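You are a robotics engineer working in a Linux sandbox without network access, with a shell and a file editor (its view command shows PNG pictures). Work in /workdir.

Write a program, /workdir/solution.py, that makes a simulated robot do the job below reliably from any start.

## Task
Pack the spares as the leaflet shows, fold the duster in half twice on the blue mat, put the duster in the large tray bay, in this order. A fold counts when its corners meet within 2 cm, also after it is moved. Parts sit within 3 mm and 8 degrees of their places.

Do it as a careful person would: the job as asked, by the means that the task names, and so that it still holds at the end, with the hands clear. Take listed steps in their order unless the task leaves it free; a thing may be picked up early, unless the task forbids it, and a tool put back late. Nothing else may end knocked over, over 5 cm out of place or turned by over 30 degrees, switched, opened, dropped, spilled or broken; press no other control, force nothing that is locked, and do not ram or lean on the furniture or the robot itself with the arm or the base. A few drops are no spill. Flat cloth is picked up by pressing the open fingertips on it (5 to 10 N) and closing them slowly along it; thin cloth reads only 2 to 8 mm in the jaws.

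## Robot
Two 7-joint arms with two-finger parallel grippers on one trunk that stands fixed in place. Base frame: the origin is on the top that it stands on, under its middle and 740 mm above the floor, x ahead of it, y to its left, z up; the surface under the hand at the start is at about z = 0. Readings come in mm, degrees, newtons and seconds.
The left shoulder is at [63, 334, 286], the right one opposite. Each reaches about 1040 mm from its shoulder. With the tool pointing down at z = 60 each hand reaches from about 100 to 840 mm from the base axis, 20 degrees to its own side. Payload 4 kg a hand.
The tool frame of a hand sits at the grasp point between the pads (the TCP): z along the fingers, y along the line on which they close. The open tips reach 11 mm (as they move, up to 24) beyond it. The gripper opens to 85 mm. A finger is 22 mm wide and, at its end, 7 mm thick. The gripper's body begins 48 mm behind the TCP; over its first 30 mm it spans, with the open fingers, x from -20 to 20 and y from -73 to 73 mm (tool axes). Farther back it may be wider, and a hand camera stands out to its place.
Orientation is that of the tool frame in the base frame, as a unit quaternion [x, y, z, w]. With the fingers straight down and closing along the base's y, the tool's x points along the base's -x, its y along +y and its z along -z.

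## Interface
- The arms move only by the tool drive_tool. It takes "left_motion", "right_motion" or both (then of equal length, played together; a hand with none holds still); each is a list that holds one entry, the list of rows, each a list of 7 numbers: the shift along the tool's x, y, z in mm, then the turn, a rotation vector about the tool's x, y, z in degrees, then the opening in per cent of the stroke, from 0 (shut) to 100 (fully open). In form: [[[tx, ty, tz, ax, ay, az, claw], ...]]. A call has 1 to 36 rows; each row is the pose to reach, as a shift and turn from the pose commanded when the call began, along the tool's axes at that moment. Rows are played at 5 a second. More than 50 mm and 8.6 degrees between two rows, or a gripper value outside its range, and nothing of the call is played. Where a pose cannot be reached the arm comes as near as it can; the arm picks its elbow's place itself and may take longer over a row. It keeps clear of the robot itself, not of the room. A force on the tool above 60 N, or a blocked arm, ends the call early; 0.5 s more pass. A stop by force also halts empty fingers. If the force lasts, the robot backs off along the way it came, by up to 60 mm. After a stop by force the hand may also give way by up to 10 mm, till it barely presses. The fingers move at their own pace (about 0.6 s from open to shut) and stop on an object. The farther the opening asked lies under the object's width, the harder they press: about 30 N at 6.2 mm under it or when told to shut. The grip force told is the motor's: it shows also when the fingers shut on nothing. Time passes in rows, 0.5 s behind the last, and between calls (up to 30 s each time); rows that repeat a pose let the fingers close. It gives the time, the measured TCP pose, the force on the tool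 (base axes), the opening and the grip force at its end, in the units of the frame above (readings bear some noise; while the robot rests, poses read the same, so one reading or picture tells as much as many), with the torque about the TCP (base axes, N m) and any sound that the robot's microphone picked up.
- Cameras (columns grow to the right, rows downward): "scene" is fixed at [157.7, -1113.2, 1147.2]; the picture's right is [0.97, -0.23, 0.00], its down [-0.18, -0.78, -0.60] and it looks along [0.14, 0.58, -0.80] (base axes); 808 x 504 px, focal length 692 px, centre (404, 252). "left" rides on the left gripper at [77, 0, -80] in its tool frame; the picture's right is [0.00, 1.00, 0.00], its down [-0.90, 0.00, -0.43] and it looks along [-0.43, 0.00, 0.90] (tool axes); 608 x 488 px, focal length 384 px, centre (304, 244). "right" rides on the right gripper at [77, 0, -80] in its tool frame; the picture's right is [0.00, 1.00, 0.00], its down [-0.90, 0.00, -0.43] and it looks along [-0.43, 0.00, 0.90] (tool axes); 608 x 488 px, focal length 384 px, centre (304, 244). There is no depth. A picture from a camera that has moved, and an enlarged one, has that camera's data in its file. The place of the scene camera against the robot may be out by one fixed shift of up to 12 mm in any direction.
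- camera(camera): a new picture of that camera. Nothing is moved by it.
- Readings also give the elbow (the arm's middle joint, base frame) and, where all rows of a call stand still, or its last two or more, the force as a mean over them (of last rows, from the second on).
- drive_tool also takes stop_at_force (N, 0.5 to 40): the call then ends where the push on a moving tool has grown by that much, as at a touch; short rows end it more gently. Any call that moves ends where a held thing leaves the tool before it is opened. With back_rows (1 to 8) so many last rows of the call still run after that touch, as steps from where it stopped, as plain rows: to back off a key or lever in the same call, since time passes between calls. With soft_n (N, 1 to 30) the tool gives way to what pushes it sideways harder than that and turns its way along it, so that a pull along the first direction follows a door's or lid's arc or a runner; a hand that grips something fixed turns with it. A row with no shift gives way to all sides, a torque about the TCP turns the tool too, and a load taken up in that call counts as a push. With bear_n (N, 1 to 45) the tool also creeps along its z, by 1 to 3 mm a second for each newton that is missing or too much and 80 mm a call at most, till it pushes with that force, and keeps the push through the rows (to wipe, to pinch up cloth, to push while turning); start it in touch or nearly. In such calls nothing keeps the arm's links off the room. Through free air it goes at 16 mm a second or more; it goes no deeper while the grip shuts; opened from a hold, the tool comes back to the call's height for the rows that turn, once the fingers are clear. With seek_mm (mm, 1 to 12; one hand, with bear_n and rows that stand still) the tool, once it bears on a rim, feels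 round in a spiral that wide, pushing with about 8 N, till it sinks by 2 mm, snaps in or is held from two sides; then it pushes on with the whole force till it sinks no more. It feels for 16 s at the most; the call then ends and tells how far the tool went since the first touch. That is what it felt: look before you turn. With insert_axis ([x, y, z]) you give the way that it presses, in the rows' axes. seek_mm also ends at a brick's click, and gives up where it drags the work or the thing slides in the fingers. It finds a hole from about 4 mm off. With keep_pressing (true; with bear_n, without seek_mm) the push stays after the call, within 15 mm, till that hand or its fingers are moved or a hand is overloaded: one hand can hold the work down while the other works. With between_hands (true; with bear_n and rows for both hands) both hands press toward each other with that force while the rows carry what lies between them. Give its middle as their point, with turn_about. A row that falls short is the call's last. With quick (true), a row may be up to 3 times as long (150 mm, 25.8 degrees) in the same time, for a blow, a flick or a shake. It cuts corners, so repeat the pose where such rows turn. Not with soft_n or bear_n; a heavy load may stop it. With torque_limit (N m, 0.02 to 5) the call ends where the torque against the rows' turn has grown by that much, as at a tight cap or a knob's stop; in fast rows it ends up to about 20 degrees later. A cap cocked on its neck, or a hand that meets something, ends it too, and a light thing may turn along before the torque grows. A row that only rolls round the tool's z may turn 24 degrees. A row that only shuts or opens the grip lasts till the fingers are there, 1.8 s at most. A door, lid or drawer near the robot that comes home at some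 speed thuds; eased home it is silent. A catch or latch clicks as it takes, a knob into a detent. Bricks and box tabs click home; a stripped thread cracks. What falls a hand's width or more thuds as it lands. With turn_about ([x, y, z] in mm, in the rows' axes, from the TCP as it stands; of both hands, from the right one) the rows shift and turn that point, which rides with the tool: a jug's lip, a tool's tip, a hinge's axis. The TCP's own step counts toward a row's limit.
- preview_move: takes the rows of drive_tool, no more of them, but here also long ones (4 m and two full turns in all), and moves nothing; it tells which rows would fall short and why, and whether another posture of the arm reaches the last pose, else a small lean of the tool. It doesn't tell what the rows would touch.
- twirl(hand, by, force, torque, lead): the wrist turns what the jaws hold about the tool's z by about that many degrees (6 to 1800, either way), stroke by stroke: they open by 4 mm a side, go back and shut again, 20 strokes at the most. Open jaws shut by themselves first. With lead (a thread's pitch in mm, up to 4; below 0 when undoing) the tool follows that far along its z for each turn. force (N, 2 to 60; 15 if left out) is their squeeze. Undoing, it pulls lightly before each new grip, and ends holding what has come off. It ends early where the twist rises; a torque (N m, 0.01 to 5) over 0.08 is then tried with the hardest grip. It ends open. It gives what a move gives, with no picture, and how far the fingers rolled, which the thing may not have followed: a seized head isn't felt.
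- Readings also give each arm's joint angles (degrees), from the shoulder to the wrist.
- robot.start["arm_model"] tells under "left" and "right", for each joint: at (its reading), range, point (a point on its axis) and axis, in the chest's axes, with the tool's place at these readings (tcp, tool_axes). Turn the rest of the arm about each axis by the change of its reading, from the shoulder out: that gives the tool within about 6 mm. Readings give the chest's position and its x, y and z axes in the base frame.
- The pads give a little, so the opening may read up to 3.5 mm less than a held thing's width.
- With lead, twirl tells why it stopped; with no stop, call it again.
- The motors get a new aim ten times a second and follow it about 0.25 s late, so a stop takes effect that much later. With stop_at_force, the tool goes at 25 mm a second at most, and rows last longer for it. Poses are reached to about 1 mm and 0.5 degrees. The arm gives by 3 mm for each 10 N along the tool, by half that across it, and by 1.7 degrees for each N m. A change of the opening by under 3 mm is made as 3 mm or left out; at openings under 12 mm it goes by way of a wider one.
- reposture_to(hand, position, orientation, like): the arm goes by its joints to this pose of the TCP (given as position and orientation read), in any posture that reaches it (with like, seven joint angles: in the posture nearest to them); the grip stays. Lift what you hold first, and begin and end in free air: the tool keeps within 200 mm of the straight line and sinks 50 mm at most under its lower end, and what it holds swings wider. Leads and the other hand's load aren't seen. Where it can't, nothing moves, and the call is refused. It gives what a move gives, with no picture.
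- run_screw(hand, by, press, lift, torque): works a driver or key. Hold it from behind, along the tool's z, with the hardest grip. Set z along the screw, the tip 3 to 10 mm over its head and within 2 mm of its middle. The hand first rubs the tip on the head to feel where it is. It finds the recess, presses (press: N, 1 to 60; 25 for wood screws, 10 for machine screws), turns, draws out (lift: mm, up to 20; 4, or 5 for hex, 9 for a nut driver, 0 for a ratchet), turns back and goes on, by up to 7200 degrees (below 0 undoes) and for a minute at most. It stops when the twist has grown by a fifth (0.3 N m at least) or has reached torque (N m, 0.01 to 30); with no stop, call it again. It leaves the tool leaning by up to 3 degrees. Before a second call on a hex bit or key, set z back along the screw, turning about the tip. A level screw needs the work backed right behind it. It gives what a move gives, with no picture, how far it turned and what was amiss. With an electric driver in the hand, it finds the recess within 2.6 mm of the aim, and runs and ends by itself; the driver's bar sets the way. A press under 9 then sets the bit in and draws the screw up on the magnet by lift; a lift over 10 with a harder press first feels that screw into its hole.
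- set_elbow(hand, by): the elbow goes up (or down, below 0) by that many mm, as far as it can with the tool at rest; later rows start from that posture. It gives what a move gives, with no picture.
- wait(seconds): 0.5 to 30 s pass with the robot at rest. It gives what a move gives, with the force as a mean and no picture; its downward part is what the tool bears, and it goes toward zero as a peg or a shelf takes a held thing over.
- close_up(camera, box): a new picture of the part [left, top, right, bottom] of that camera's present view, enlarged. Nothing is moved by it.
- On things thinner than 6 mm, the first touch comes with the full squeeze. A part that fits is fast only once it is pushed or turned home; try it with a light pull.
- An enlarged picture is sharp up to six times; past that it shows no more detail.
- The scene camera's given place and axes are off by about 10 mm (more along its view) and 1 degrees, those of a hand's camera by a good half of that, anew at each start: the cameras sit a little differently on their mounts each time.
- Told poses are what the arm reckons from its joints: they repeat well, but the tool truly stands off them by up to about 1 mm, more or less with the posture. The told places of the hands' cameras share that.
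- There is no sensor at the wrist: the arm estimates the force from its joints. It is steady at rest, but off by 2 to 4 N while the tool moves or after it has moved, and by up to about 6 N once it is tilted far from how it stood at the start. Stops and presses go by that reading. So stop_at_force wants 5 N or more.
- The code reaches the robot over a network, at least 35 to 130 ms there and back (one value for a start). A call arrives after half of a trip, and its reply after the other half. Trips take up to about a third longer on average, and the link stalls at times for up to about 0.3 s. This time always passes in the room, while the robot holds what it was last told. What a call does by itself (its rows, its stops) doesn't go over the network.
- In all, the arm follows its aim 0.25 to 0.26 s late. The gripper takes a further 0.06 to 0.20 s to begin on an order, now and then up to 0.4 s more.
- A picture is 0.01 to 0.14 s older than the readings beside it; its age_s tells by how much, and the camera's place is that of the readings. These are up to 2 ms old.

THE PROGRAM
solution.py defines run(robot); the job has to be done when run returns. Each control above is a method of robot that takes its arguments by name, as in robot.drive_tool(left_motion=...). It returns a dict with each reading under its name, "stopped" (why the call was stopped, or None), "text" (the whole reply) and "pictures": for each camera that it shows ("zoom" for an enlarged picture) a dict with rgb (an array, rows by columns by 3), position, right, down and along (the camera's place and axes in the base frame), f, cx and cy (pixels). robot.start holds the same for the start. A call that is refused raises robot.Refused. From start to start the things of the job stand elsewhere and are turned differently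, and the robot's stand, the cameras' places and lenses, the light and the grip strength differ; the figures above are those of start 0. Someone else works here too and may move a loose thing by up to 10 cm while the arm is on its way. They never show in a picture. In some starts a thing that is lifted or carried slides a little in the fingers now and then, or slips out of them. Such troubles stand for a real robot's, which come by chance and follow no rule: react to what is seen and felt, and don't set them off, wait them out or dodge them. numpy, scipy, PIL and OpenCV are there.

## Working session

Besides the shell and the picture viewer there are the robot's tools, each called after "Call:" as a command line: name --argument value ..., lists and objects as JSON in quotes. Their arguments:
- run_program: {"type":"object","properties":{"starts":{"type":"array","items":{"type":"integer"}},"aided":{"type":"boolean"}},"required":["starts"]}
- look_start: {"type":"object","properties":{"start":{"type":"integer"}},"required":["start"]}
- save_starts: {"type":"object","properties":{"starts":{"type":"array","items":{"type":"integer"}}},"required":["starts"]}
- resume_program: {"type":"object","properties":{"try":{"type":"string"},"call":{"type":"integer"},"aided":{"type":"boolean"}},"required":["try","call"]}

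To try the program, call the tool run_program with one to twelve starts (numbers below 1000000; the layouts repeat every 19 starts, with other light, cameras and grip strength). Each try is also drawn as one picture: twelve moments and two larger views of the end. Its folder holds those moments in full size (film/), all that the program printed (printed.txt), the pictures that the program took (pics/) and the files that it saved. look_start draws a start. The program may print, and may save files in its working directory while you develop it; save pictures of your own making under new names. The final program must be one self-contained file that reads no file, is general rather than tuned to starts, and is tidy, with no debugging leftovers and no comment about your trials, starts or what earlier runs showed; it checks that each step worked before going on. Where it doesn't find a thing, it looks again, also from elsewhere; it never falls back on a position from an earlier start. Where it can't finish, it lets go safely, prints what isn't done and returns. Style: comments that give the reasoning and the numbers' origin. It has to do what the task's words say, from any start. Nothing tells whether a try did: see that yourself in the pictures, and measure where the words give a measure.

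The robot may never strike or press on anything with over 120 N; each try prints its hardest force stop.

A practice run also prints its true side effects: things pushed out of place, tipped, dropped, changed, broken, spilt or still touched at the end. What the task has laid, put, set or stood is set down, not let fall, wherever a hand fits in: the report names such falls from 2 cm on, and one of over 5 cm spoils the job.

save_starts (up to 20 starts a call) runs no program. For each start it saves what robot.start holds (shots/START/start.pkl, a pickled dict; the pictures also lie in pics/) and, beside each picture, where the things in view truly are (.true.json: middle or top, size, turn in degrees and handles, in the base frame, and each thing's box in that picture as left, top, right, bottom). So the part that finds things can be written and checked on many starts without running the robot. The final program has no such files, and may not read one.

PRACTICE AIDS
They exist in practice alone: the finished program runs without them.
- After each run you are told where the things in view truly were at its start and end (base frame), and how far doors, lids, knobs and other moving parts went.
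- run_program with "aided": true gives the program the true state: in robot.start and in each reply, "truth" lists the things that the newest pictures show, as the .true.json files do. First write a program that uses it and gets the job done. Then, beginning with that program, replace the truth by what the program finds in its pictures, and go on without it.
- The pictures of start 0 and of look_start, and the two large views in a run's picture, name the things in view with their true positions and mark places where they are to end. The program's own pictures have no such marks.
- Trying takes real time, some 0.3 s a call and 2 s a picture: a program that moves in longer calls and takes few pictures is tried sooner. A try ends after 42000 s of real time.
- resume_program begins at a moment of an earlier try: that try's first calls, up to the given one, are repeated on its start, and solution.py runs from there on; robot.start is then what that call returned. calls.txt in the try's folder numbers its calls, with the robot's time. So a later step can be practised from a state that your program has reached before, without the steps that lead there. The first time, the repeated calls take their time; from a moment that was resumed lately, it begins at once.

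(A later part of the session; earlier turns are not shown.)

```bash
cd /workdir; cat dev/src/a_head.py dev/src/b_see.py
```

```text
"""Pack the spares, fold the duster twice on the mat and lay it in the large tray bay.

Lengths are in mm and angles in degrees. Sizes of the things are their catalogue sizes;
where the things stand is always read from the pictures of the two hand cameras.
"""
import cv2
import numpy as np
from scipy.optimize import least_squares
from scipy.spatial.transform import Rotation

HANDS = ("left", "right")
UP = np.array([0.0, 0.0, 1.0])
STROKE = 85.0                              # full opening of the jaws
CAMERA_AT = np.array([77.0, 0.0, -80.0])   # hand camera in the tool frame
CAMERA_TILT = 25.5                         # its axis against the tool's: asin(0.43)
WRIST = 310.0                              # TCP to the centre of the wrist
SHOULDER = {"left": np.array([63.0, 334, 286]), "right": np.array([63.0, -334, 286])}
FOLDED_ARM = 262.0                         # least shoulder-to-wrist span the elbow allows

# The tray in its own frame: u along the rows of holders, v from the bay to the holders.
TRAY_HALF = (113.0, 165.0)
TRAY_FLOOR, TRAY_RIM = 4.0, 24.0
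BAY_CENTRE = (0.0, -64.0)
RING_TOP, RING_PLAY, RING_WALL = 20.0, 1.5, 3.0
MAT_HALF, MAT_TOP = 190.0, 3.0
DUSTER = 270.0                             # side of the open duster


class Spare:
    """A part: `band` is the height range of its telling colour, `tips` the height above its
    foot at which the fingertips hold it, `seat` its holder in the tray frame."""

    def __init__(self, name, size, height, colour, band, tips, seat, holder):
        self.name, self.size, self.height = name, size, height
        self.colour, self.band, self.tips = colour, band, tips
        self.seat, self.holder = seat, holder
        self.boxy = size[0] != size[1]
        self.radius = np.hypot(*size) / 2 if self.boxy else size[0] / 2


# In the order of the leaflet's steps 2 to 7, each with the holder that the leaflet shows.
SPARES = (
    Spare("oil dropper", (30, 30), 74, "amber", (1, 47), 26, (-81, 129), "amber"),
    Spare("grease pot", (36, 36), 32, "blue", (24, 32), 20, (-27, 129), "blue"),
    Spare("test wire spool", (33, 33), 34, "black", (32, 34), 20, (27, 129), None),
    Spare("fuse pack", (36, 22), 32, "white", (32, 32), 19, (81, 129), None),
    Spare("spare sensor", (22, 22), 46, "black", (36, 46), 22, (81, 65), None),
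    Spare("green nozzle", (18, 18), 46, "green", (13, 31), 19, (27, 65), "green"),
    Spare("yellow nozzle", (18, 18), 46, "yellow", (13, 31), 19, (-27, 65), "yellow"),
    Spare("red nozzle", (18, 18), 46, "red", (13, 31), 19, (-81, 65), "red"),
)
RINGED = tuple(s for s in SPARES if s.holder)   # holders bright enough to locate the tray by


class Trouble(Exception):
    """A step that could not be finished."""


def heading(angle):
    a = np.radians(angle)
    return np.array([np.cos(a), np.sin(a), 0.0])


def bearing(d):
    return np.degrees(np.arctan2(d[1], d[0]))


def wrap(angle, period=360.0):
    return (angle + period / 2) % period - period / 2


def unit(d):
    return d / max(np.linalg.norm(d), 1e-9)


def at_height(p, z):
    return np.array([p[0], p[1], z], float)


class Frame:
    """A place and a turn on the table; calling it maps (u, v, z) to the base frame."""

    def __init__(self, centre, yaw):
        self.centre, self.yaw = at_height(centre, 0), float(yaw)
        self.u, self.v = heading(yaw), heading(yaw + 90)

    def __call__(self, u, v, z=0.0):
        u, v, z = (np.asarray(x, float)[..., None] for x in (u, v, z))
        return self.centre + u * self.u + v * self.v + z * UP

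    def local(self, p):
        d = np.asarray(p, float)[..., :2] - self.centre[:2]
        return np.stack([d @ self.u[:2], d @ self.v[:2]], -1)


# --------------------------------------------------------------------------- pictures

def soft(margin, width):
    return np.clip(0.5 + margin / width, 0, 1).astype(np.float32)


class View:
    """A hand camera's picture with its corrected pose and white-balanced colour ratios."""

    def __init__(self, picture, mount=np.zeros(6), white=np.ones(3)):
        self.rgb = np.asarray(picture["rgb"], np.float32)
        self.f = picture["f"]
        self.middle = np.array([picture["cx"], picture["cy"]]) - 0.5
        axes = np.array([picture[k] for k in ("right", "down", "along")], float).T
        self.told = np.array(picture["position"], float), Rotation.from_matrix(axes).as_matrix()
        self.set_mount(mount)
        self.set_white(white)

    def set_mount(self, mount):
        place, axes = self.told
        self.place = place + axes @ mount[:3]
        self.axes = axes @ Rotation.from_rotvec(mount[3:], degrees=True).as_matrix()

    def set_white(self, white):
        # Log ratios don't change with exposure or shade; the 6 counts tame the grain in the dark.
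        logs = np.log(cv2.GaussianBlur(self.rgb, (0, 0), 0.7) / np.float32(white) + 6)
        self.rg, self.bg = logs[..., 0] - logs[..., 1], logs[..., 2] - logs[..., 1]
        self.light = logs[..., 1]
        self.maps = {}

    def project(self, points):
        q = (np.asarray(points, float) - self.place) @ self.axes
        return q[..., :2] / np.maximum(q[..., 2:], 1.0) * self.f + self.middle

    def hit(self, pixels, z):
        """Where the rays of these pixels meet the level z."""
        n = (np.asarray(pixels, float) - self.middle) / self.f
        rays = np.concatenate([n, np.ones_like(n[..., :1])], -1) @ self.axes.T
        return self.place + rays * ((z - self.place[2]) / np.minimum(rays[..., 2:], -1e-3))

    def plan(self, image, frame, z, half, step, outside=0.0):
        """`image` redrawn as a map of the level z: index [i, j] is (u, v) = (i, j) * step - half."""
        g = np.arange(-half, half + step / 2, step)
        px = self.project(frame(g[:, None], g[None, :], z)).astype(np.float32)
        return cv2.remap(image, px[..., 0], px[..., 1], cv2.INTER_LINEAR, borderValue=outside)

    def colour(self, name):
        """How much each pixel has that colour, 0 to 1. The limits lie midway between the colour
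        and what surrounds it: wood has rg 0.23 and bg -0.39, the tray 0 and 0, the mat -0.28 and 0.24."""
        if name not in self.maps:
            rg, bg = self.rg, self.bg
            if name in ("black", "white"):
                # Lightness counts against the wood, as the exposure changes with the view.
                wood = self.colour("wood") > 0.5
                light = self.light - np.median(self.light[wood] if wood.mean() > 0.02 else self.light)
            rule = {
                "red": lambda: soft(rg - 0.6, 0.4) * soft(bg + 0.55, 0.15),
                "green": lambda: soft(-0.22 - rg, 0.4) * soft(-0.18 - bg, 0.15),
                "blue": lambda: soft(bg - 0.3, 0.35),
                "yellow": lambda: soft(-0.74 - bg, 0.45) * soft(0.36 - rg, 0.1),
                "amber": lambda: soft(-0.68 - bg, 0.4) * soft(0.56 - rg, 0.1) * soft(rg - 0.2, 0.1),
                "black": lambda: soft(-0.7 - light, 0.35) * soft(0.3 - abs(rg), 0.15) * soft(0.4 - abs(bg), 0.2),
                "white": lambda: soft(0.19 - abs(bg), 0.2) * soft(0.17 - abs(rg), 0.1) * soft(light - 0.08, 0.15),
                "wood": lambda: soft(0.11 - abs(rg - 0.24), 0.04) * soft(0.16 - abs(bg + 0.42), 0.06),
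                "mat": lambda: soft(bg - rg - 0.1, 0.5),
            }
            self.maps[name] = rule[name]()
        return self.maps[name]

    def outline(self, centre, size, band, yaw=0.0):
        """Pixel outline of an upright cylinder (equal sizes) or box between two heights."""
        if size[0] == size[1]:
            a = np.linspace(0, 2 * np.pi, 40, endpoint=False)
            u, v = np.cos(a), np.sin(a)
        else:
            u, v = np.array([1, 1, -1, -1]), np.array([1, -1, -1, 1])
        frame = Frame(centre, yaw)
        rims = [frame(u * size[0] / 2, v * size[1] / 2, z) for z in band]
        return cv2.convexHull(self.project(np.concatenate(rims)).astype(np.float32))[:, 0]

    def match(self, likeness, shape, centre, z, reach):
        """Slide a silhouette over a colour map. `shape(paint, centre)` gives its inside and the part
        that may have any colour. Returns the best centre and the contrast to the fringe (1 is perfect)."""
        centre, quality = at_height(centre, z), 0.0
        for _ in range(2):
            px = self.project(centre)
            scale = self.f / max((centre - self.place) @ self.axes[:, 2], 40.0)
            half, slide = int(44 * scale) + 4, int(reach * scale) + 2
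            corner = np.round(px).astype(int) - half
            if not (0 <= px[0] < likeness.shape[1] and 0 <= px[1] < likeness.shape[0]):
                return centre, 0.0

            def paint(polygon):
                fine = np.zeros((8 * half + 4, 8 * half + 4), np.uint8)
                cv2.fillConvexPoly(fine, np.round(((polygon - corner + 0.5) * 4 - 0.5) * 16).astype(np.int32), 1, shift=4)
                return fine

            inside, free = shape(paint, centre)
            fringe = (cv2.distanceTransform(1 - inside, cv2.DIST_L2, 3) < max(10 * scale, 8)) & (inside == 0)
            inside, fringe = (np.float32(m & (free == 0)) for m in (inside > 0, fringe))
            kernel = inside / max(inside.sum(), 1) - fringe / max(fringe.sum(), 1)
            kernel = 16 * cv2.resize(kernel, (2 * half + 1,) * 2, interpolation=cv2.INTER_AREA)
            pad = half + slide + 1
            x, y = corner - slide + pad
            window = np.pad(likeness, pad)[y:y + 2 * (half + slide) + 1, x:x + 2 * (half + slide) + 1]
            score = cv2.matchTemplate(window, kernel, cv2.TM_CCORR)
            smooth = cv2.GaussianBlur(score, (0, 0), 0.8)
            i, j = np.array(np.unravel_index(smooth[1:-1, 1:-1].argmax(), (2 * slide - 1,) * 2)) + 1
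            vertex = [0.5 * (a - c) / min(a - 2 * b + c, -1e-6) for a, b, c in (smooth[i, j - 1:j + 2], smooth[i - 1:i + 2, j])]
            centre = self.hit(px + np.array([j, i]) - slide + np.clip(vertex, -1, 1), z)
            quality, reach = float(score[i, j]), 2.0
        return centre, quality

    def ring(self, spare, near, reach):
        """Centre and quality of the empty holder of a part."""
        inner = spare.size[0] + 2 * RING_PLAY
        outer = inner + 2 * RING_WALL

        def shape(paint, c):
            hole = paint(self.outline(c, (inner, inner), [TRAY_FLOOR])) & paint(self.outline(c, (inner, inner), [RING_TOP]))
            return paint(self.outline(c, (outer, outer), [TRAY_FLOOR, RING_TOP])) - hole, 0 * hole

        # On the grey floor half of a ring's own tint is enough to tell it.
        tint = {"amber": -0.45 - self.bg, "yellow": -0.55 - self.bg, "red": self.rg - 0.5}
        likeness = soft(tint[spare.holder], 0.5) if spare.holder in tint else self.colour(spare.holder)
        return self.match(likeness, shape, near, (TRAY_FLOOR + RING_TOP) / 2, reach)

    def part(self, spare, near, reach, seated=False):
        """Centre, turn (None if it shows none) and quality of an upright part."""
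        floor = TRAY_FLOOR if seated else 0.0
        band, likeness = np.array(spare.band) + floor, self.colour(spare.colour)
        # Cap, tip or label cover a part of the colour: (width, heights) of what to leave out.
        cover = {"amber": (18, (47, 62)), "blue": (27, (32,)), "black": (1, (34,)), "white": (12, (32,))}
        width, heights = cover.get(spare.colour, (9, (31, 38)))

        def fit(centre, yaw, reach):
            def shape(paint, c):
                inside = paint(self.outline(c, spare.size, band, yaw))
                free = paint(self.outline(c, (width, width), np.array(heights) + floor))
                if seated:   # the holder has the part's colour, so leave it out too
                    outer = np.array(spare.size) + 2 * (RING_PLAY + RING_WALL + 1)
                    free |= paint(self.outline(c, outer, (floor, RING_TOP), yaw)) & (1 - inside)
                return inside, free
            return self.match(likeness, shape, centre, band.mean(), reach)

        if spare.boxy:
            # Its sides are white too, but lie in half shade: keep what is nearly as light as the top.
            plan = self.plan(np.where(likeness > 0.5, self.light, 0).astype(np.float32), Frame(near, 0), band[1], 20, 1)
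            top = np.percentile(plan[plan > 0], 85) if (plan > 0).any() else 0.0
            likeness = likeness * soft(self.light - top + 0.09, 0.08)
            yaw = self.grain(likeness, near, band[1], 24 + min(reach, 6))
            centre, _ = fit(near, yaw, reach)
            yaw = self.grain(likeness, centre, band[1], 24)
            centre, quality = fit(centre, yaw, 2)
        else:
            centre, quality = fit(near, 0.0, reach)
            yaw = self.grain(soft(0.3 - self.bg, 0.4), centre, band[1], 16) if spare.colour == "blue" else None
        return at_height(centre, floor), yaw, quality

    def grain(self, likeness, centre, z, radius):
        """Direction of the long side of the oblong patch (a label, a box's top) round `centre`."""
        patch = self.plan(likeness, Frame(centre, 0), z, radius, 0.25)
        g = np.linspace(-radius, radius, len(patch))
        mask = np.uint8((patch > 0.5) & (np.hypot(g[:, None], g[None, :]) < radius))
        mask = cv2.morphologyEx(mask, cv2.MORPH_CLOSE, np.ones((7, 7), np.uint8))
        blobs = cv2.findContours(mask, cv2.RETR_EXTERNAL, cv2.CHAIN_APPROX_SIMPLE)[0]
        if not blobs:
            return 0.0
        m = cv2.moments(cv2.convexHull(max(blobs, key=cv2.contourArea)))
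        return np.degrees(0.5 * np.arctan2(2 * m["mu11"], m["mu02"] - m["mu20"]))

    def spots(self, spare):
        """Rough centres of all patches of a part's colour that have about its size."""
        count, _, stats, middles = cv2.connectedComponentsWithStats(np.uint8(self.colour(spare.colour) > 0.5))
        z = np.mean(spare.band)
        for k in range(1, count):
            centre = self.hit(middles[k], z)
            if stats[k, cv2.CC_STAT_AREA] >= 12 and np.linalg.norm(centre - self.place) < 900:
                area = cv2.contourArea(self.outline(centre, spare.size, spare.band))
                if 0.3 < stats[k, cv2.CC_STAT_AREA] / max(area, 1) < 3:
                    yield centre

    def tray(self):
        """The tray's frame, from the pattern of its bright rings; None if they don't show."""
        middle, half, step = self.hit(self.middle, RING_TOP), 400, 2.0
        frame, maps = Frame(middle, 0), []
        g = np.hypot(*np.mgrid[-16:17, -16:17]) * step
        for spare in RINGED:
            r = spare.size[0] / 2 + RING_PLAY + RING_WALL / 2
            on, off = np.float32(abs(g - r) < 3), np.float32((g < r - 6) | (abs(g - r - 7) < 2))
            plan = self.plan(self.colour(spare.holder), frame, 12, half, step)
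            maps.append(cv2.dilate(cv2.filter2D(plan, -1, on / on.sum() - off / off.sum()), np.ones((3, 3))))
        best = (0.0, None)
        for yaw in range(-180, 180, 2):
            offsets = [Frame((0, 0), yaw)(s.seat[0], s.seat[1] - 97)[:2] / step for s in RINGED]
            score = sum(np.roll(m, -np.round(o).astype(int), (0, 1)) for m, o in zip(maps, offsets))
            if score.max() > best[0]:
                rows = frame(*(np.array(np.unravel_index(score.argmax(), score.shape)) * step - half))
                best = (score.max(), Frame(rows - 97 * heading(yaw + 90), yaw))
        return best[1] if best[0] > 1.0 else None   # at least two or three rings agree


def fit_mounts(sightings, tray, mount):
    """Bundle adjustment: the camera's error on its mount and the tray's frame that together explain
    where the rings showed. `sightings` holds (view, spare, pixel)."""
    def misses(x):
        frame = Frame(x[6:8], x[8])
        for view in {s[0] for s in sightings}:
            view.set_mount(x[:6])
        z = (TRAY_FLOOR + RING_TOP) / 2
        pixels = [view.project(frame(*spare.seat, z)) - px for view, spare, px in sightings]
        # Weak priors: a mount is out by about 6 mm (more along the view) and 0.6 degrees; a ring is read to 0.3 px.
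        return np.concatenate(pixels + [0.3 * x[:6] / (6, 6, 15, 0.6, 0.6, 0.6)])

    x = least_squares(misses, np.r_[mount, tray.centre[:2], tray.yaw], method="lm").x
    x = least_squares(misses, x, loss="soft_l1", f_scale=0.4).x
    return x[:6], Frame(x[6:8], x[8]), float(np.median(np.abs(misses(x)[:-6])))
```

```bash
cd /workdir; cat dev/src/c_move.py dev/src/d_pack.py dev/src/z_run.py; cat dev/wrap.py dev/build.sh solution.py
```

```text
# --------------------------------------------------------------------------- motion

def tip_length(gap):
    """How far the fingertips stand beyond the TCP: the linkage draws them back as the jaws open."""
    return float(np.interp(gap, (0, 20, 45, 60, STROKE), (24, 24, 21.5, 18, 11)))


class Pose:
    """A TCP pose. At yaw 0 the jaws close along the base's y, and the camera is always on the side
    yaw + 180. `lean` is a level vector: where the fingers point, and by how many degrees off plumb.
    The wrists can turn from yaw -30 to 300, so yaws are never wrapped."""

    def __init__(self, place, yaw, lean=np.zeros(3), gap=None):
        self.place, self.yaw, self.lean, self.gap = np.array(place, float), yaw, np.array(lean, float), gap

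    @property
    def turn(self):
        tip = Rotation.from_rotvec(np.cross(self.lean, UP), degrees=True)
        return tip * Rotation.from_euler("z", self.yaw, degrees=True) * Rotation.from_quat([0, 1, 0, 0])

    def but(self, **changes):
        return Pose(**{**vars(self), **changes})

    def shifted(self, d):
        return self.but(place=self.place + d)

    def toward(self, other, t):
        mix = [a + t * (b - a) for a, b in zip((self.place, self.yaw, self.lean), (other.place, other.yaw, other.lean))]
        return Pose(*mix, other.gap)

    def eased(self, hand, way=None):
        """Near its own foot the arm can't hold the tool plumb, as the elbow folds only so far. Lean the
        fingers toward `way` (by default toward the foot) until the wrist is far enough out."""
        way = unit(at_height(SHOULDER[hand] - self.place, 0)) if way is None else way
        for extra in np.arange(0, 45, 0.5):
            pose = self.but(lean=self.lean + extra * way)
            if np.linalg.norm(pose.place - pose.turn.apply(WRIST * UP) - SHOULDER[hand]) >= FOLDED_ARM:
                break
        return pose

    @staticmethod
    def of_tips(tips, yaw, lean, gap):
        """The pose that has the middle between the fingertips at `tips`."""
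        pose = Pose(tips, yaw, lean, gap)
        return pose.shifted(-pose.turn.apply(tip_length(gap) * UP))

    @staticmethod
    def looking(target, distance, yaw, slant=0.0, gap=0.0):
        """The pose whose camera looks at `target`, `slant` degrees off straight down."""
        pose = Pose(target, yaw, (CAMERA_TILT - slant) * heading(yaw + 180), gap)
        axis = np.array([-np.sin(np.radians(CAMERA_TILT)), 0, np.cos(np.radians(CAMERA_TILT))])
        return pose.shifted(-pose.turn.apply(distance * axis + CAMERA_AT))


class Arms:
    """Absolute moves on top of drive_tool, whose rows count from the pose last commanded."""

    def __init__(self, robot):
        self.robot, self.now = robot, robot.start
        self.aim, self.unsure = {}, set()
        for hand in HANDS:
            self.aim[hand] = self.measured(hand, 0.0).but(gap=min(self.width(hand), STROKE))

    def measured(self, hand, near=None):
        turn = Rotation.from_quat(self.now[hand + "_orientation"])
        axis = turn.apply(UP)
        lean = unit(at_height(axis, 0)) * np.degrees(np.arccos(np.clip(-axis[2], -1, 1)))
        yaw = bearing((Rotation.from_rotvec(np.cross(UP, lean), degrees=True) * turn).apply([-1, 0, 0]))
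        near = self.aim[hand].yaw if near is None else near
        gap = self.aim[hand].gap if hand in self.aim else None
        return Pose(self.now[hand + "_position"], near + wrap(yaw - near), lean, gap)

    def width(self, hand):
        return self.now[hand + "_gripper_width"]

    def force(self, hand):
        return np.array(self.now[hand + "_contact_force"], float)

    def play(self, rows, **options):
        """Drive through {hand: [Pose, ...]}. True if every row was played and reached."""
        for first in range(0, len(next(iter(rows.values()))), 36):
            chunk = {hand: poses[first:first + 36] for hand, poses in rows.items()}
            motions = {}
            for hand, poses in chunk.items():
                back = self.aim[hand].turn.inv()
                motions[hand + "_motion"] = [[
                    [*back.apply(p.place - self.aim[hand].place).tolist(),
                     *(back * p.turn).as_rotvec(degrees=True).tolist(),
                     float(np.clip(p.gap / STROKE * 100, 0, 100))] for p in poses]]
            self.now = self.robot.drive_tool(**motions, **options)
            done = not self.now["stopped"]
            for hand, poses in chunk.items():
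                self.aim[hand] = poses[-1]
                there = self.measured(hand)
                off = np.linalg.norm(there.place - poses[-1].place)
                twist = np.degrees((there.turn.inv() * poses[-1].turn).magnitude())
                loaded = np.linalg.norm(self.force(hand)) > 5
                # After a stop or a press the robot's aim is only roughly known, and a loaded arm gives:
                # take the reading for it, and once more when the hand is next in free air.
                if self.now["stopped"] or "bear_n" in options or off > 8 or twist > 3:
                    self.aim[hand] = there
                    self.unsure.add(hand)
                    done = done and ("bear_n" in options or (off < 15 and twist < 5))
                elif not loaded and (hand in self.unsure or off > 1.5 or twist > 0.7):
                    self.aim[hand] = there
                    self.unsure.discard(hand)
            if not done:
                return False
        return True

    def go(self, step=45.0, ease=None, **ways):
        """Straight lines through the waypoints given as left= and right=, `step` mm a row. Other
        keywords go to drive_tool. A waypoint without a gap keeps the jaws as they are."""
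        options = {k: ways.pop(k) for k in list(ways) if k not in HANDS}
        ways = {hand: way if isinstance(way, list) else [way] for hand, way in ways.items()}
        rows = {hand: [self.aim[hand]] for hand in ways}
        for goals in zip(*ways.values()):
            legs = {}
            for hand, goal in zip(ways, goals):
                start = rows[hand][-1]
                legs[hand] = start, goal.but(gap=start.gap if goal.gap is None else goal.gap).eased(hand, ease)
            # A row may turn by 8.6 degrees; 6.5 leaves room for the easing on the way.
            count = int(np.ceil(max(max(np.linalg.norm(a.place - b.place) / step,
                                        (abs(a.yaw - b.yaw) + np.linalg.norm(a.lean - b.lean)) / 6.5, 0.1)
                                    for a, b in legs.values())))
            while True:
                new = {hand: [a] + [a.toward(b, k / count).eased(hand, ease) for k in range(1, count + 1)]
                       for hand, (a, b) in legs.items()}
                jerk = max((p.turn.inv() * q.turn).magnitude() for r in new.values() for p, q in zip(r, r[1:]))
                if np.degrees(jerk) < 8.3 or count > 100:
                    break
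                count += 1 + count // 4
            for hand in ways:
                rows[hand] += new[hand][1:]
        return self.play({hand: r[1:] for hand, r in rows.items()}, **options)

    def jaws(self, steps=1, **gaps):
        self.play({hand: [self.aim[hand].but(gap=self.aim[hand].gap + (gap - self.aim[hand].gap) * k / steps)
                          for k in range(1, steps + 1)] for hand, gap in gaps.items()})

    def lift(self, z, *hands, step=30.0):
        """Straight up to that height, for those of the hands that are lower."""
        ways = {h: self.aim[h].but(place=at_height(self.aim[h].place, z)) for h in hands if self.aim[h].place[2] < z}
        return self.go(step, **ways) if ways else True

    def touch(self, hand, depth, force=5.0):
        """Sink by `depth` at most, until something is felt. True if it was."""
        self.go(3.0, stop_at_force=force, **{hand: self.aim[hand].shifted(-depth * UP)})
        return "force" in (self.now["stopped"] or "")


# --------------------------------------------------------------------------- the spares

PARKED = {"left": Pose((130, 20, 0) + np.array([90, 90, 330]), 135, gap=0), "right": Pose((420, -470, 330), 135, gap=0)}
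HOVER = 165.0   # TCP height from which what lies under the tool shows clear of the fingers and their load
PACK_YAW = 90 + 90   # placeholder


class Bench:
    """The robot with what it has learnt about its cameras and the table."""

    def __init__(self, robot):
        self.robot, self.arms = robot, Arms(robot)
        self.mount = {hand: np.zeros(6) for hand in HANDS}
        self.white = {hand: np.ones(3) for hand in HANDS}
        self.tray = self.mat = None

    def look(self, hand, pose=None):
        if pose is not None:
            self.arms.go(**{hand: pose})
        picture = self.robot.camera(camera=hand)["pictures"][hand]
        return View(picture, self.mount[hand], self.white[hand])

    def park(self, hand):
        """Up and back toward the arm's own side, in one line: a stretched arm can't go straight up."""
        self.arms.go(**{hand: PARKED[hand].but(gap=None)})

    def find_tray(self):
        """Look over the right arm's part of the table until the tray shows."""
        for x, y in ((400, -430), (480, -300), (420, -600), (300, -560), (560, -460)):
            tray = self.look("right", Pose((x, y, 330), 135, gap=0)).tray()
            if tray is not None:
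                self.tray = tray
                return
        raise Trouble("the tray was not found")

    def rings(self, view, reach, spares=RINGED):
        """Sightings of those empty bright rings that lie clear of the picture's edge and the fingers."""
        found = []
        for spare in spares:
            x, y = view.project(self.tray(*spare.seat, RING_TOP / 2))
            if 35 < x < 573 and 35 < y < (255 if abs(x - 304) < 150 else 300):
                centre, quality = view.ring(spare, self.tray(*spare.seat), reach)
                if quality > 0.4:
                    found.append((view, spare, view.project(centre)))
        return found

    def calibrate(self, hand, poses):
        """Find the camera's colour cast from the grey tray and its true mount from the rings."""
        views = [self.look(hand, pose) for pose in poses]
        floor = []
        for view in views:
            for u in (-55, 55):
                patch = view.plan(view.rgb, Frame(self.tray(u, -10), 0), TRAY_FLOOR, 16, 2).reshape(-1, 3)
                floor.append(patch[patch.min(1) > 75])   # not the fingers, nor outside the picture
        grey = np.median(np.concatenate(floor), axis=0)
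        self.white[hand] = grey / grey[1]
        for view in views:
            view.set_white(self.white[hand])
        for reach in (20, 5):
            sightings = [s for view in views for s in self.rings(view, reach)]
            if len(sightings) < 10:
                return False
            mount, tray, miss = fit_mounts(sightings, self.tray, self.mount[hand])
            for view in views:
                view.set_mount(mount)
            self.mount[hand], self.tray = mount, tray
        log("calibrated", hand, mount, len(sightings), miss, tray.centre, tray.yaw)
        return miss < 0.6

    def get_bearings(self):
        self.park("left")
        for _ in range(3):
            self.find_tray()
            t = self.tray
            # Near and far, turned and shifted: only so do a mount's shift and its twist come apart.
            right = [Pose(t(u, v, z), t.yaw + yaw) for u, v, z, yaw in
                     ((-30, 30, 300, 180), (-20, 90, 170, 180), (-30, 70, 160, 265), (40, 110, 290, 265), (-30, 110, 170, 90))]
            if self.calibrate("right", right):
                return
        raise Trouble("the right camera could not be calibrated on the tray's rings")


class Packer:
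    """Puts the spares into their holders with the right hand."""

    def __init__(self, bench):
        self.bench, self.arms = bench, bench.arms
        self.loose = {}      # part -> (centre, turn) where it was last seen on the table
        self.packed = []

    def pack_all(self):
        for spare in SPARES:
            for _ in range(5):
                if self.pack(spare):
                    self.packed.append(spare)
                    break
            else:
                raise Trouble(f"the {spare.name} could not be packed")

    def pack(self, spare):
        return self.pick(spare) and self.seat(spare) and self.sits(spare)

    # ---- finding

    def off_tray(self, p):
        return np.max(np.abs(self.bench.tray.local(p)) - TRAY_HALF)

    def survey(self, wanted):
        """Look over the table round the tray from above, place by place, until `wanted` is seen."""
        tray = self.bench.tray
        self.loose = {}
        for u, v, yaw in ((190, 20, 180), (200, -110, 180), (190, 120, 90), (300, 0, 180), (60, -160, 180), (-120, 60, 180)):
            view = self.bench.look("right", Pose.looking(tray(u, v), 400, tray.yaw + yaw, 8, gap=STROKE))
            for spare in SPARES:
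                if spare not in self.packed and spare not in self.loose:
                    fits = [view.part(spare, c, 8) for c in view.spots(spare) if self.off_tray(c) > 0]
                    fits = [f for f in fits if f[2] > 0.55 and self.on_table(view, spare, f[0])]
                    if fits:
                        self.loose[spare] = max(fits, key=lambda f: f[2])[:2]
            if wanted in self.loose:
                log("survey", {s.name[:6]: c[0][:2].round().tolist() for s, c in self.loose.items()})
                return True
        return False

    @staticmethod
    def on_table(view, spare, centre):
        """The leaflet's drawings have the parts' colours too, but no wood round them."""
        around = view.plan(view.colour("wood") + view.colour("mat"), Frame(centre, 0), 0, spare.radius + 22, 2)
        return around.mean() > 0.25

    def grip_yaw(self, spare, centre, turn):
        """The yaw that leaves the open fingers most room; the camera stays on the side off the leaflet."""
        tray = self.bench.tray
        if spare.boxy:
            yaws = [tray.yaw + 115 + wrap(turn + k - tray.yaw - 115, 180) for k in (0, 90)]
        else:
            yaws = tray.yaw + np.arange(30, 201, 10)

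        def merit(yaw):
            # A finger is 22 mm wide and, as high as the neighbours stand, 14 thick; it passes 6 off the part.
            x, y = np.meshgrid(np.linspace(-11, 11, 5), np.outer((-1, 1), self.across(spare, turn, yaw) / 2 + np.array([6, 13, 20])))
            fingers = Frame(centre, yaw)(x.ravel(), y.ravel())
            room = [np.linalg.norm(fingers - c, axis=1).min() - s.radius for s, (c, _) in self.loose.items() if s is not spare]
            room = min(room + [min(self.off_tray(p) for p in fingers), 12])
            return room - abs(yaw - tray.yaw - 180) / 60 - (self.across(spare, turn, yaw) - spare.size[1]) / 4

        return max(yaws, key=merit)

    @staticmethod
    def across(spare, turn, yaw):
        """Width of the part between jaws at this yaw."""
        return spare.size[0] if spare.boxy and abs(wrap(turn - yaw, 180)) > 45 else spare.size[1]

    # ---- picking up

    def pick(self, spare):
        arms = self.arms
        if spare not in self.loose and not self.survey(spare):
            raise Trouble(f"the {spare.name} was not found standing on the table")
        centre, turn = self.loose[spare]
        yaw = self.grip_yaw(spare, centre, turn)
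        # Look from right above it, and again from half way down: it may have been moved meanwhile.
        for z in (HOVER, max(spare.height + 50, 100)):
            view = self.bench.look("right", Pose(at_height(centre, z), yaw, gap=62))
            seen, new_turn, quality = view.part(spare, centre, 10)
            log(" ", spare.name, "seen", seen - centre, new_turn, round(quality, 2), "yaw", round(yaw))
            if quality < 0.5 or (z < HOVER and np.linalg.norm(seen - centre) > 4):
                arms.lift(HOVER, "right")
                del self.loose[spare]
                return False
            centre, turn = seen, new_turn
            if spare.boxy:
                yaw += wrap(turn - yaw, 90)
        self.loose[spare] = centre, turn
        width = self.across(spare, turn, yaw)
        grip = Pose(at_height(centre, spare.tips + tip_length(width)), yaw, gap=width + 12)
        arms.go(right=grip.but(place=at_height(centre, spare.height + 30)))
        if arms.go(5.0, right=grip, stop_at_force=7):
            arms.jaws(2, right=width - 4)   # a firm hold without the hardest grip
            log("  gripped", arms.width("right"), arms.now["right_grip_force"], arms.measured("right").place - grip.place)
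            self.load = spare, width, (None if turn is None else turn - yaw)
            if self.holds():
                return True
            arms.jaws(right=width + 12)
        arms.lift(HOVER, "right")
        del self.loose[spare]
        return False

    def holds(self):
        width = self.load[1]
        return self.arms.now["right_grip_force"] > 6 and width - 4 < self.arms.width("right") < width + 2.5

    # ---- putting in

    def check_tray(self, view):
        """Refit the tray's frame on the empty rings in this view; False if they aren't where expected."""
        bench, z = self.bench, (TRAY_FLOOR + RING_TOP) / 2
        found = bench.rings(view, 10, [s for s in RINGED if s not in self.packed])
        if not found:
            return False
        shifts = np.array([view.hit(px, z) - bench.tray(*s.seat, z) for _, s, px in found])
        log("  tray", shifts[:, :2].ravel())
        shift = np.median(shifts, axis=0)
        if np.linalg.norm(shifts - shift, axis=1).max() > 2.5:
            return False
        bench.tray = Frame(bench.tray.centre + shift, bench.tray.yaw)
        return True

    def seat(self, spare):
        arms, bench = self.arms, self.bench
        _, width, twist = self.load
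        home = self.loose.pop(spare)[0]
        picked = arms.aim["right"]
        # Jaws across the rows leave most room; a label has to lie along them, as in the leaflet.
        yaw = bench.tray.yaw + 180
        if twist is not None:
            yaw = picked.yaw + wrap(bench.tray.yaw - twist - picked.yaw, 180)
        low = TRAY_FLOOR + picked.place[2]     # TCP height with the part on the tray's floor
        arms.lift(HOVER, "right")
        bench.look("right")
        arms.go(30.0, right=Pose(bench.tray(*spare.seat, HOVER), yaw))
        if not self.holds():
            log("  LOST", arms.now["stopped"], arms.width("right"), arms.now["right_grip_force"])
            return False
        if not self.check_tray(bench.look("right")):
            log("  TRAY?")
        above = Pose(bench.tray(*spare.seat, low + RING_TOP - TRAY_FLOOR + 5), yaw)
        arms.go(30.0, right=above)
        log("  above", arms.measured("right").place - above.place, arms.measured("right").yaw - yaw)
        arms.touch("right", above.place[2] - low + 3, 6)
        log("  down", arms.measured("right").place[2] - low, arms.force("right"))
        arms.jaws(2, right=width + 7)
        arms.lift(HOVER, "right")
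        return True

    def sits(self, spare):
        seat = self.bench.tray(*spare.seat)
        centre, turn, quality = self.bench.look("right").part(spare, seat, 8, seated=True)
        log("  sits", (centre - seat)[:2], turn, round(quality, 2))
        return True


def log(*words):
    pass


def run(robot):
    bench = Bench(robot)
    bench.get_bearings()
    Packer(bench).pack_all()
import sys,os,pickle,re; sys.path.insert(0,'/workdir/dev')
import numpy as np, importlib, main
importlib.reload(main)
np.set_printoptions(precision=1,suppress=True,linewidth=170)
def fmt(w):
    if isinstance(w,(float,np.floating)): return f'{w:.2f}'.rstrip('0').rstrip('.')
    return str(w)
LOG=[]
def log(*w,show=False):
    s=' '.join(map(fmt,w)); LOG.append(s)
    with open('log.txt','a') as f: f.write(s+'\n')
    if show or VERBOSE: print(s)
VERBOSE=False
main.log=log
def start_no(): return int(re.search(r'start(\d+)',os.getcwd()).group(1))
#!/bin/bash
cat /workdir/dev/src/*.py > /workdir/dev/main.py
import sys; sys.path.insert(0,'/workdir/dev')
import wrap; from wrap import main
wrap.VERBOSE=True
def run(robot):
    main.run(robot)
```

```bash
cd /workdir; cat dev/base.py; cat dev/mc.py; cat runs/036_start14/log.txt; ls runs/036_start14/pics | grep png | tr '\n' ' '
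```

```text
import numpy as np, time, pickle, json
from scipy.spatial.transform import Rotation as Rot, Slerp
HANDS=('left','right')
np.set_printoptions(precision=1,suppress=True,linewidth=160)
CAM=np.array([77.,0,-80])
def down(yaw,lean=0.0,lean_dir=0.0):
    """tool pointing down; yaw 0 => closing along base y, camera on the -x side"""
    R=Rot.from_euler('z',yaw,degrees=True)*Rot.from_quat([0,1,0,0])
    if lean:
        a=np.radians(lean_dir)  # direction the fingertips point toward
        R=Rot.from_rotvec(np.radians(lean)*np.array([np.sin(a),-np.cos(a),0]))*R
    return R
def view_pose(target,dist,yaw,tilt=0.0):
    """camera looks at target from dist; tilt 25.5 = tool vertical, 0 = camera straight down"""
    R=down(yaw,25.5-tilt,yaw+180)
    along=R.apply([-0.4305,0,0.9026])
    return np.array(target,float)-dist*along-R.apply(CAM),R
class Rig:
    def __init__(s,robot):
        s.r=robot; s.last=robot.start
        if 'left_position' not in s.last: s.last=robot.wait(seconds=0.5)
        s.cmd={h:s.meas(h) for h in HANDS}
        s.claw={h:(lambda w: 0 if s.last[h+'_grip_force']>8 else min(100,max(0,w/85*100)))(s.last[h+'_gripper_width']) for h in HANDS}
    def meas(s,h):
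        return np.array(s.last[h+'_position'],float),Rot.from_quat(s.last[h+'_orientation'])
    def rel(s,h,p,R,claw):
        p0,R0=s.cmd[h]
        return [*map(float,R0.inv().apply(p-p0)),*map(float,(R0.inv()*R).as_rotvec(degrees=True)),float(claw)]
    def preview(s,h,poses):
        return s.r.preview_move(**{h+'_motion':[[s.rel(h,np.array(p,float),R,s.claw[h]) for p,R in poses]]})['text']
    def play(s,rows,**kw):
        """rows: {hand:[(p,R,claw)]}"""
        n=len(next(iter(rows.values())))
        for i in range(0,n,36):
            a={h+'_motion':[[s.rel(h,*x) for x in v[i:i+36]]] for h,v in rows.items()}
            s.last=s.r.drive_tool(**a,**kw)
            for h,v in rows.items():
                p,R,c=v[i:i+36][-1]; s.cmd[h]=(np.array(p,float),R); s.claw[h]=c
            extra=[k for k in s.last if not k.startswith(('left_','right_','chest','time_s','text','truth','pictures','stopped','left joints allow','right joints allow'))]
            if (s.last['stopped'] and 'as was asked' not in s.last['stopped']) or extra: print('  STOP',str(s.last['stopped'])[:70],[str(s.last[k])[:90] for k in extra])
            if s.last['stopped'] or 'bear_n' in kw:
                for h in rows: s.cmd[h]=s.meas(h)
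                if s.last['stopped']: return False
            for h in rows:
                e=np.linalg.norm(s.meas(h)[0]-s.cmd[h][0])
                if e>6: print('  OFF',h,round(e,1),s.meas(h)[0],s.cmd[h][0])
                if e>1.5 and np.linalg.norm(s.last[h+'_contact_force'])<4: s.cmd[h]=(s.meas(h)[0],s.cmd[h][1])
        return True
    def go(s,left=None,right=None,step=40,turn=8,hold=0,**kw):
        """each: list of waypoints (p,R[,claw]); None entries keep"""
        W={h:w for h,w in (('left',left),('right',right)) if w is not None}
        W={h:(w if isinstance(w,list) else [w]) for h,w in W.items()}
        cur={h:(*s.cmd[h],s.claw[h]) for h in W}; rows={h:[] for h in W}
        for k in range(len(next(iter(W.values())))):
            nx={}
            for h in W:
                w=W[h][k]
                nx[h]=(cur[h][0] if w[0] is None else np.array(w[0],float),cur[h][1] if len(w)<2 or w[1] is None else w[1],cur[h][2] if len(w)<3 else w[2])
            n=max(1,*[int(np.ceil(max(np.linalg.norm(nx[h][0]-cur[h][0])/step,np.degrees((cur[h][1].inv()*nx[h][1]).magnitude())/turn))) for h in W])
            for h in W:
                rv=(cur[h][1].inv()*nx[h][1]).as_rotvec()
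                for i in range(1,n+1):
                    t=i/n; rows[h].append((cur[h][0]+t*(nx[h][0]-cur[h][0]),cur[h][1]*Rot.from_rotvec(rv*t),nx[h][2]))
            cur=nx
        for h in W: rows[h]+=[rows[h][-1]]*hold
        return s.play(rows,**kw)
    def grip(s,n=1,**c):
        rows={h:[(*s.cmd[h],s.claw[h]+(v-s.claw[h])*i/n) for i in range(1,n+1)] for h,v in c.items()}
        return s.play(rows)
    def st(s,tag='',hs=HANDS,q=False):
        L=s.last
        print(tag,*[f"| {h[0]} {s.M.inv(L[h+'_position']).round().astype(int).tolist()} F{np.array(L[h+'_contact_force']).round(1).tolist()} w{L[h+'_gripper_width']}"+(f" q{np.round(L[h+'_joint angles']).astype(int).tolist()}" if q else '') for h in hs])
    def cs(s,tag):
        d=s.duster()
        if d is None: print(tag,'no duster'); return
        print(tag,s.M.inv(d['own_corners']).round().astype(int).tolist(),d['lies_open'],'top',d['top_z']); return np.array(d['own_corners'])
    def pic(s,c):
        r=s.r.camera(camera=c); s.last=dict(s.last,truth=r.get('truth',[])); return r['pictures'][c]
    def duster(s):
        for t in s.last.get('truth',[]):
            if t['name']=='duster': return t
U=np.array([.7071,-.7071,0]);V=np.array([.7071,.7071,0])
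class Mat:
    def __init__(s,c): s.c=np.array([c[0],c[1],0.])
    def __call__(s,u,v,z=0): return s.c+u*U+v*V+np.array([0,0,z])
    def inv(s,p): d=np.array(p,float)-s.c; return np.array([d@U,d@V,d[2]]) if d.ndim==1 else np.c_[d@U,d@V,d[:,2]]

def pinch(g,h,p,R,w=45,f=7,ws=None,z0=38,quiet=True):
    g.go(**{h:[((p[0],p[1],max(60,min(90,g.cmd[h][0][2]))),R,w/.85),((p[0],p[1],z0),R)]})
    g.go(**{h:((p[0],p[1],z0-22),R)},step=3,stop_at_force=5); zt=g.meas(h)[0][2]
    p0=g.cmd[h][0]; c=g.claw[h]
    if ws is None: ws=list(np.arange(w-4,12.5,-4))
    t=g.last['time_s']
    g.play({h:[(p0,R,c)]*2+[(p0,R,x/.85) for x in ws]+[(p0,R,0)]*2},bear_n=f)
    g.cmd[h]=(g.cmd[h][0],R)
    return f"zt{zt} z{g.meas(h)[0][2]} F{g.last[h+'_contact_force'][2]} w{g.last[h+'_gripper_width']} dt{g.last['time_s']-t:.1f}"
def tilt(R,ax,deg): return R*Rot.from_euler(ax,deg,degrees=True)
SH={'left':np.array([60,330,286.]),'right':np.array([60,-330,286.])}
def leaned(p,yaw=135,lean_dir=225,h='right',need=258):
    for a in range(0,50):
        R=down(yaw,a,lean_dir)
        if np.linalg.norm(np.array(p)-R.apply([0,0,310])-SH[h])>=need: break
    return R
def stroke(g,h,p,d,R,f=3,claw=0,step=4,depth=None):
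    g.go(**{h:[((p[0],p[1],70),R,claw),((p[0],p[1],46),R)]})
    g.go(**{h:((p[0],p[1],22),R)},step=3,stop_at_force=5); zt=g.meas(h)[0][2]
    p0=g.cmd[h][0].copy(); n=max(1,int(np.linalg.norm(d)/step))
    if depth is None:
        g.play({h:[(p0,R,claw)]*2+[(p0+d*i/n,R,claw) for i in range(1,n+1)]+[(p0+d,R,claw)]},bear_n=f)
    else:
        p0[2]=depth
        g.play({h:[(p0,R,claw)]*2+[(p0+d*i/n,R,claw) for i in range(1,n+1)]+[(p0+d,R,claw)]})
    s=f"zt{zt} z{g.meas(h)[0][2]} F{g.last[h+'_contact_force']}"
    g.go(**{h:(g.cmd[h][0]+[0,0,40],R)},step=15)
    return s
def sweep(g,h,a,b,R,z,claw=0,step=8):
    g.go(**{h:[((a[0],a[1],70),R,claw),((a[0],a[1],z+8),R)]},step=30)
    g.go(**{h:[((a[0],a[1],z),R),((b[0],b[1],z),R),((b[0],b[1],z+16),R)]},step=step)
    g.go(**{h:((b[0],b[1],80),R)})
def drag2(g,ps,ds,Rs,f=2,step=4):
    hs=list(ps)
    g.go(**{h:[((ps[h][0],ps[h][1],70),Rs[h],0),((ps[h][0],ps[h][1],42),Rs[h])] for h in hs})
    for h in hs: g.go(**{h:((ps[h][0],ps[h][1],22),Rs[h])},step=3,stop_at_force=5)
    n=max(1,int(max(np.linalg.norm(ds[h]) for h in hs)/step))
    g.play({h:[(g.cmd[h][0]+ds[h]*min(n,max(0,i))/n,Rs[h],0) for i in range(-1,n+2)] for h in hs},bear_n=f)
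    g.go(**{h:(g.cmd[h][0]+[0,0,40],Rs[h]) for h in hs},step=15)
def shove(g,h,hem,inw,yaw,w=45,inside=28,roll=5,f=7,lean=0,still=1.0):
    """inner finger's pad lands `inside` from the hem and stays; outer finger shoves the hem"""
    ax=np.cross([0,0,1],inw)   # rotation about ax by -roll lifts the inner side
    R=Rot.from_rotvec(-ax*np.radians(roll))*down(yaw,lean,yaw)
    tip=R.apply([0,0,22]); tip[2]=0
    p=np.array(hem,float)+inw*(inside-w/2)-tip
    g.go(**{h:[((p[0],p[1],70),R,w/.85),((p[0],p[1],42),R)]})
    g.go(**{h:((p[0],p[1],20),R)},step=3,stop_at_force=5); zt=g.meas(h)[0][2]
    p0=g.cmd[h][0]; t=g.last['time_s']
    ws=[w,w]+list(np.arange(w-4,12.5,-4))+[0,0,0]
    g.play({h:[(p0+inw*still*(w-max(x,8))/2,R,x/.85) for x in ws]},bear_n=f)
    g.cmd[h]=(g.cmd[h][0],R)
    return f"zt{zt} z{g.meas(h)[0][2]} F{g.last[h+'_contact_force'][2]} w{g.last[h+'_gripper_width']} dt{g.last['time_s']-t:.1f}"
def variant(vs):
    import os
    f='/workdir/tmp/cnt'; n=int(open(f).read()) if os.path.exists(f) else 0
    open(f,'w').write(str(n+1)); v=vs[n%len(vs)]; print('VAR',v); return v
def spread(C):
    return np.array([np.linalg.norm(C[i]-C[j]) for i in range(4) for j in range(i)]).round()
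import sys
from PIL import Image,ImageDraw
import os
# mc.py cols cell files.. ; scene pictures are cropped round the mat (start 13 camera)
cols,c=int(sys.argv[1]),int(sys.argv[2]); fs=sys.argv[3:]
h=int(c*.8); M=Image.new('RGB',(c*cols,h*((len(fs)+cols-1)//cols)))
for j,f in enumerate(fs):
    i=Image.open(f).convert('RGB')
    if 'scene' in f: i=i.crop((250,110,570,400))
    i=i.resize((c,h),Image.LANCZOS); ImageDraw.Draw(i).text((3,3),f[5:8]+' '+os.path.basename(f)[:-4],fill=(255,255,0))
    M.paste(i,((j%cols)*c,(j//cols)*h))
M.save('/workdir/tmp/m.png')
calibrated right [ 1.4 -1.1 21.2  0.3 -0.3 -0.1] 23 0.16 [ 355.1 -402.5    0. ] -45.08
survey {'oil dr': [661.0, -453.0], 'grease': [432.0, -642.0], 'test w': [595.0, -419.0], 'fuse p': [494.0, -502.0], 'spare ': [533.0, -481.0], 'green ': [492.0, -592.0], 'yellow': [362.0, -635.0], 'red no': [534.0, -618.0]}
  oil dropper seen [1.  0.4 0. ] None 0.87 yaw 135
  oil dropper seen [0.1 0.  0. ] None 0.89 yaw 135
  gripped 29.4 17.6 [ 0.2  0.6 -0.7]
  tray [-0.3  0.5 -0.   0.2 -0.1  0.1  0.5  0.1]
  above [-1.6 -1.1 -0.8] 0.05
  down -0.9 [-0.3 -0.6  1.8]
  sits [ 0.7 -0.8] None 0.77
  grease pot seen [ 0.4 -0.4  0. ] -54.49 0.81 yaw 135
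  grease pot seen [ 0.2 -0.3  0. ] -54.55 0.83 yaw 135
  gripped 35.2 18.1 [-0.1  1.  -0.3]
  tray [ 0.2 -0.2  0.1 -0.3  0.6 -0.4]
  above [0.3 0.1 1.3] 0.23
  down -0.2 [ 0.1 -1.1  2.1]
  sits [0.2 0.7] -44.86 0.88
  test wire spool seen [0.8 0.6 0. ] None 0.92 yaw 135
  test wire spool seen [-0.4 -0.1  0. ] None 0.94 yaw 135
  gripped 32.6 18.6 [-0.4  0.6  0.4]
  tray [0.3 0.1]
  above [ 0.9 -0.3  0.8] 0.05
  down 0.3 [-0.1 -0.6  1. ]
  sits [0.5 0.8] None 0.72
  fuse pack seen [-1.2 -0.1  0. ] -59.19 0.86 yaw 31
  fuse pack seen [-0.1 -0.2  0. ] -58.58 0.82 yaw 31
  gripped 35.8 18.3 [-0.2 -0.1  0.1]
  tray [-0.   0.   0.6 -0.5]
  above [-0.5 -0.9 -0.5] -0.25
  down 14.7 [-0.6 -0.3 -0.4]
  sits [-0.2 -1. ] -45.22 0.8
  spare sensor seen [ 0.6 -0.1  0. ] None 0.77 yaw 135
  spare sensor seen [0.2 0.1 0. ] None 0.78 yaw 135
  gripped 22.1 17.7 [ 0.3  0.4 -0.1]
  TRAY?
  above [ 1.6 -0.6  1. ] -0.1
  down -0.2 [-0.6  0.4  0.1]
  sits [ 0.5 -0.7] None 0.78
  green nozzle seen [0.3 0.3 0. ] None 0.71 yaw 135
  green nozzle seen [ 0.8 -0.7  0. ] None 0.77 yaw 135
  gripped 17.9 18.1 [ 0.3  0.2 -0.3]
  LOST stopped in row 4 (right hand): the held thing left the tool; the commanded pose is now the measured one 14.4 0
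survey {'green ': [484.0, -481.0], 'yellow': [362.0, -636.0], 'red no': [534.0, -618.0]}
  green nozzle seen [ 0.8 -0.5  0. ] None 0.63 yaw 135
  green nozzle seen [0.3 0.2 0. ] None 0.63 yaw 135
  gripped 13.4 0.1 [ 1.  -0.4  0.2]
survey {'green ': [484.0, -534.0], 'yellow': [362.0, -636.0], 'red no': [534.0, -618.0]}
  green nozzle seen [ 0.5 -1.1  0. ] None 0.62 yaw 135
  green nozzle seen [0.5 0.2 0. ] None 0.62 yaw 135
  gripped 14.4 0 [-0.   0.2 -0.6]
survey {'green ': [482.0, -534.0], 'yellow': [362.0, -636.0], 'red no': [534.0, -618.0]}
  green nozzle seen [ 0.8 -1.3  0. ] None 0.61 yaw 135
  green nozzle seen [0.8 0.2 0. ] None 0.62 yaw 135
  gripped 14.4 0.1 [-0.4  0.4  0.2]
survey {'green ': [482.0, -534.0], 'yellow': [362.0, -635.0], 'red no': [534.0, -618.0]}
  green nozzle seen [ 0.1 -1.3  0. ] None 0.62 yaw 135
  green nozzle seen [0.8 0.1 0. ] None 0.62 yaw 135
  gripped 14.4 0 [-0.4  0.2 -0.5]
000_left.png 000_right.png 000_scene.png 004_right.png 006_right.png 008_right.png 011_right.png 013_right.png 016_right.png 018_right.png 021_right.png 023_right.png 029_right.png 032_right.png 038_right.png 040_right.png 043_right.png 049_right.png 051_right.png 058_right.png 060_right.png 062_right.png 069_right.png 071_right.png 077_right.png 080_right.png 082_right.png 088_right.png 090_right.png 096_right.png 099_right.png 101_right.png 107_right.png 109_right.png 115_right.png 117_right.png 119_right.png 125_right.png 129_right.png 131_right.png 133_right.png 141_right.png 143_right.png 145_right.png 153_right.png 156_right.png 158_right.png 166_right.png 168_right.png 170_right.png 
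```

View /workdir/start0/pics/000_scene.png

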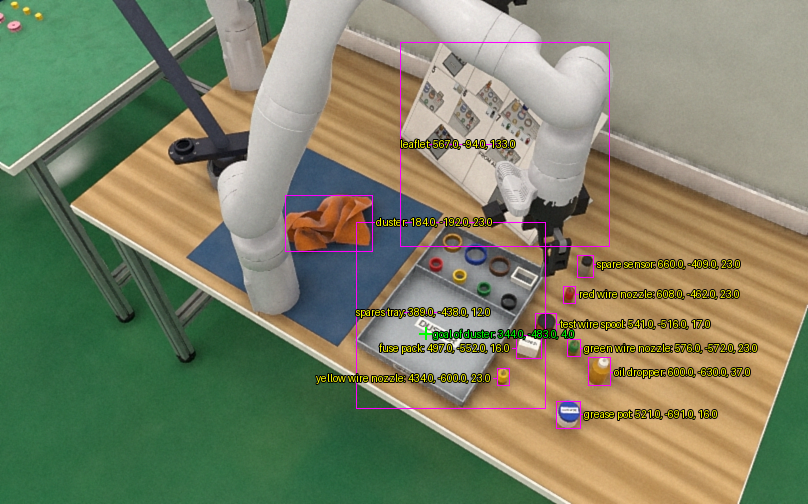

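```bash
cd /workdir; p=runs/036_start14/pics; python dev/mc.py 4 400 $p/021_right.png $p/023_right.png $p/040_right.png $p/082_right.png $p/099_right.png $p/101_right.png $p/109_right.png $p/117_right.png $p/125_right.png $p/131_right.png $p/133_right.png $p/145_right.png; grep -n "" runs/036_start14/calls.txt | sed -n '118,130p' | cut -c1-200
```

```text
118:118 162.2 s camera
119:119 163.4 s drive_tool
120:120 163.5 s camera
121:121 164.6 s drive_tool
122:122 164.7 s camera
123:123 166.0 s drive_tool
124:124 168.7 s drive_tool
125:125 169.9 s drive_tool
126:126 170.9 s drive_tool
127:127 172.6 s drive_tool
128:128 174.3 s drive_tool
129:129 174.4 s camera
130:130 175.6 s drive_tool
```

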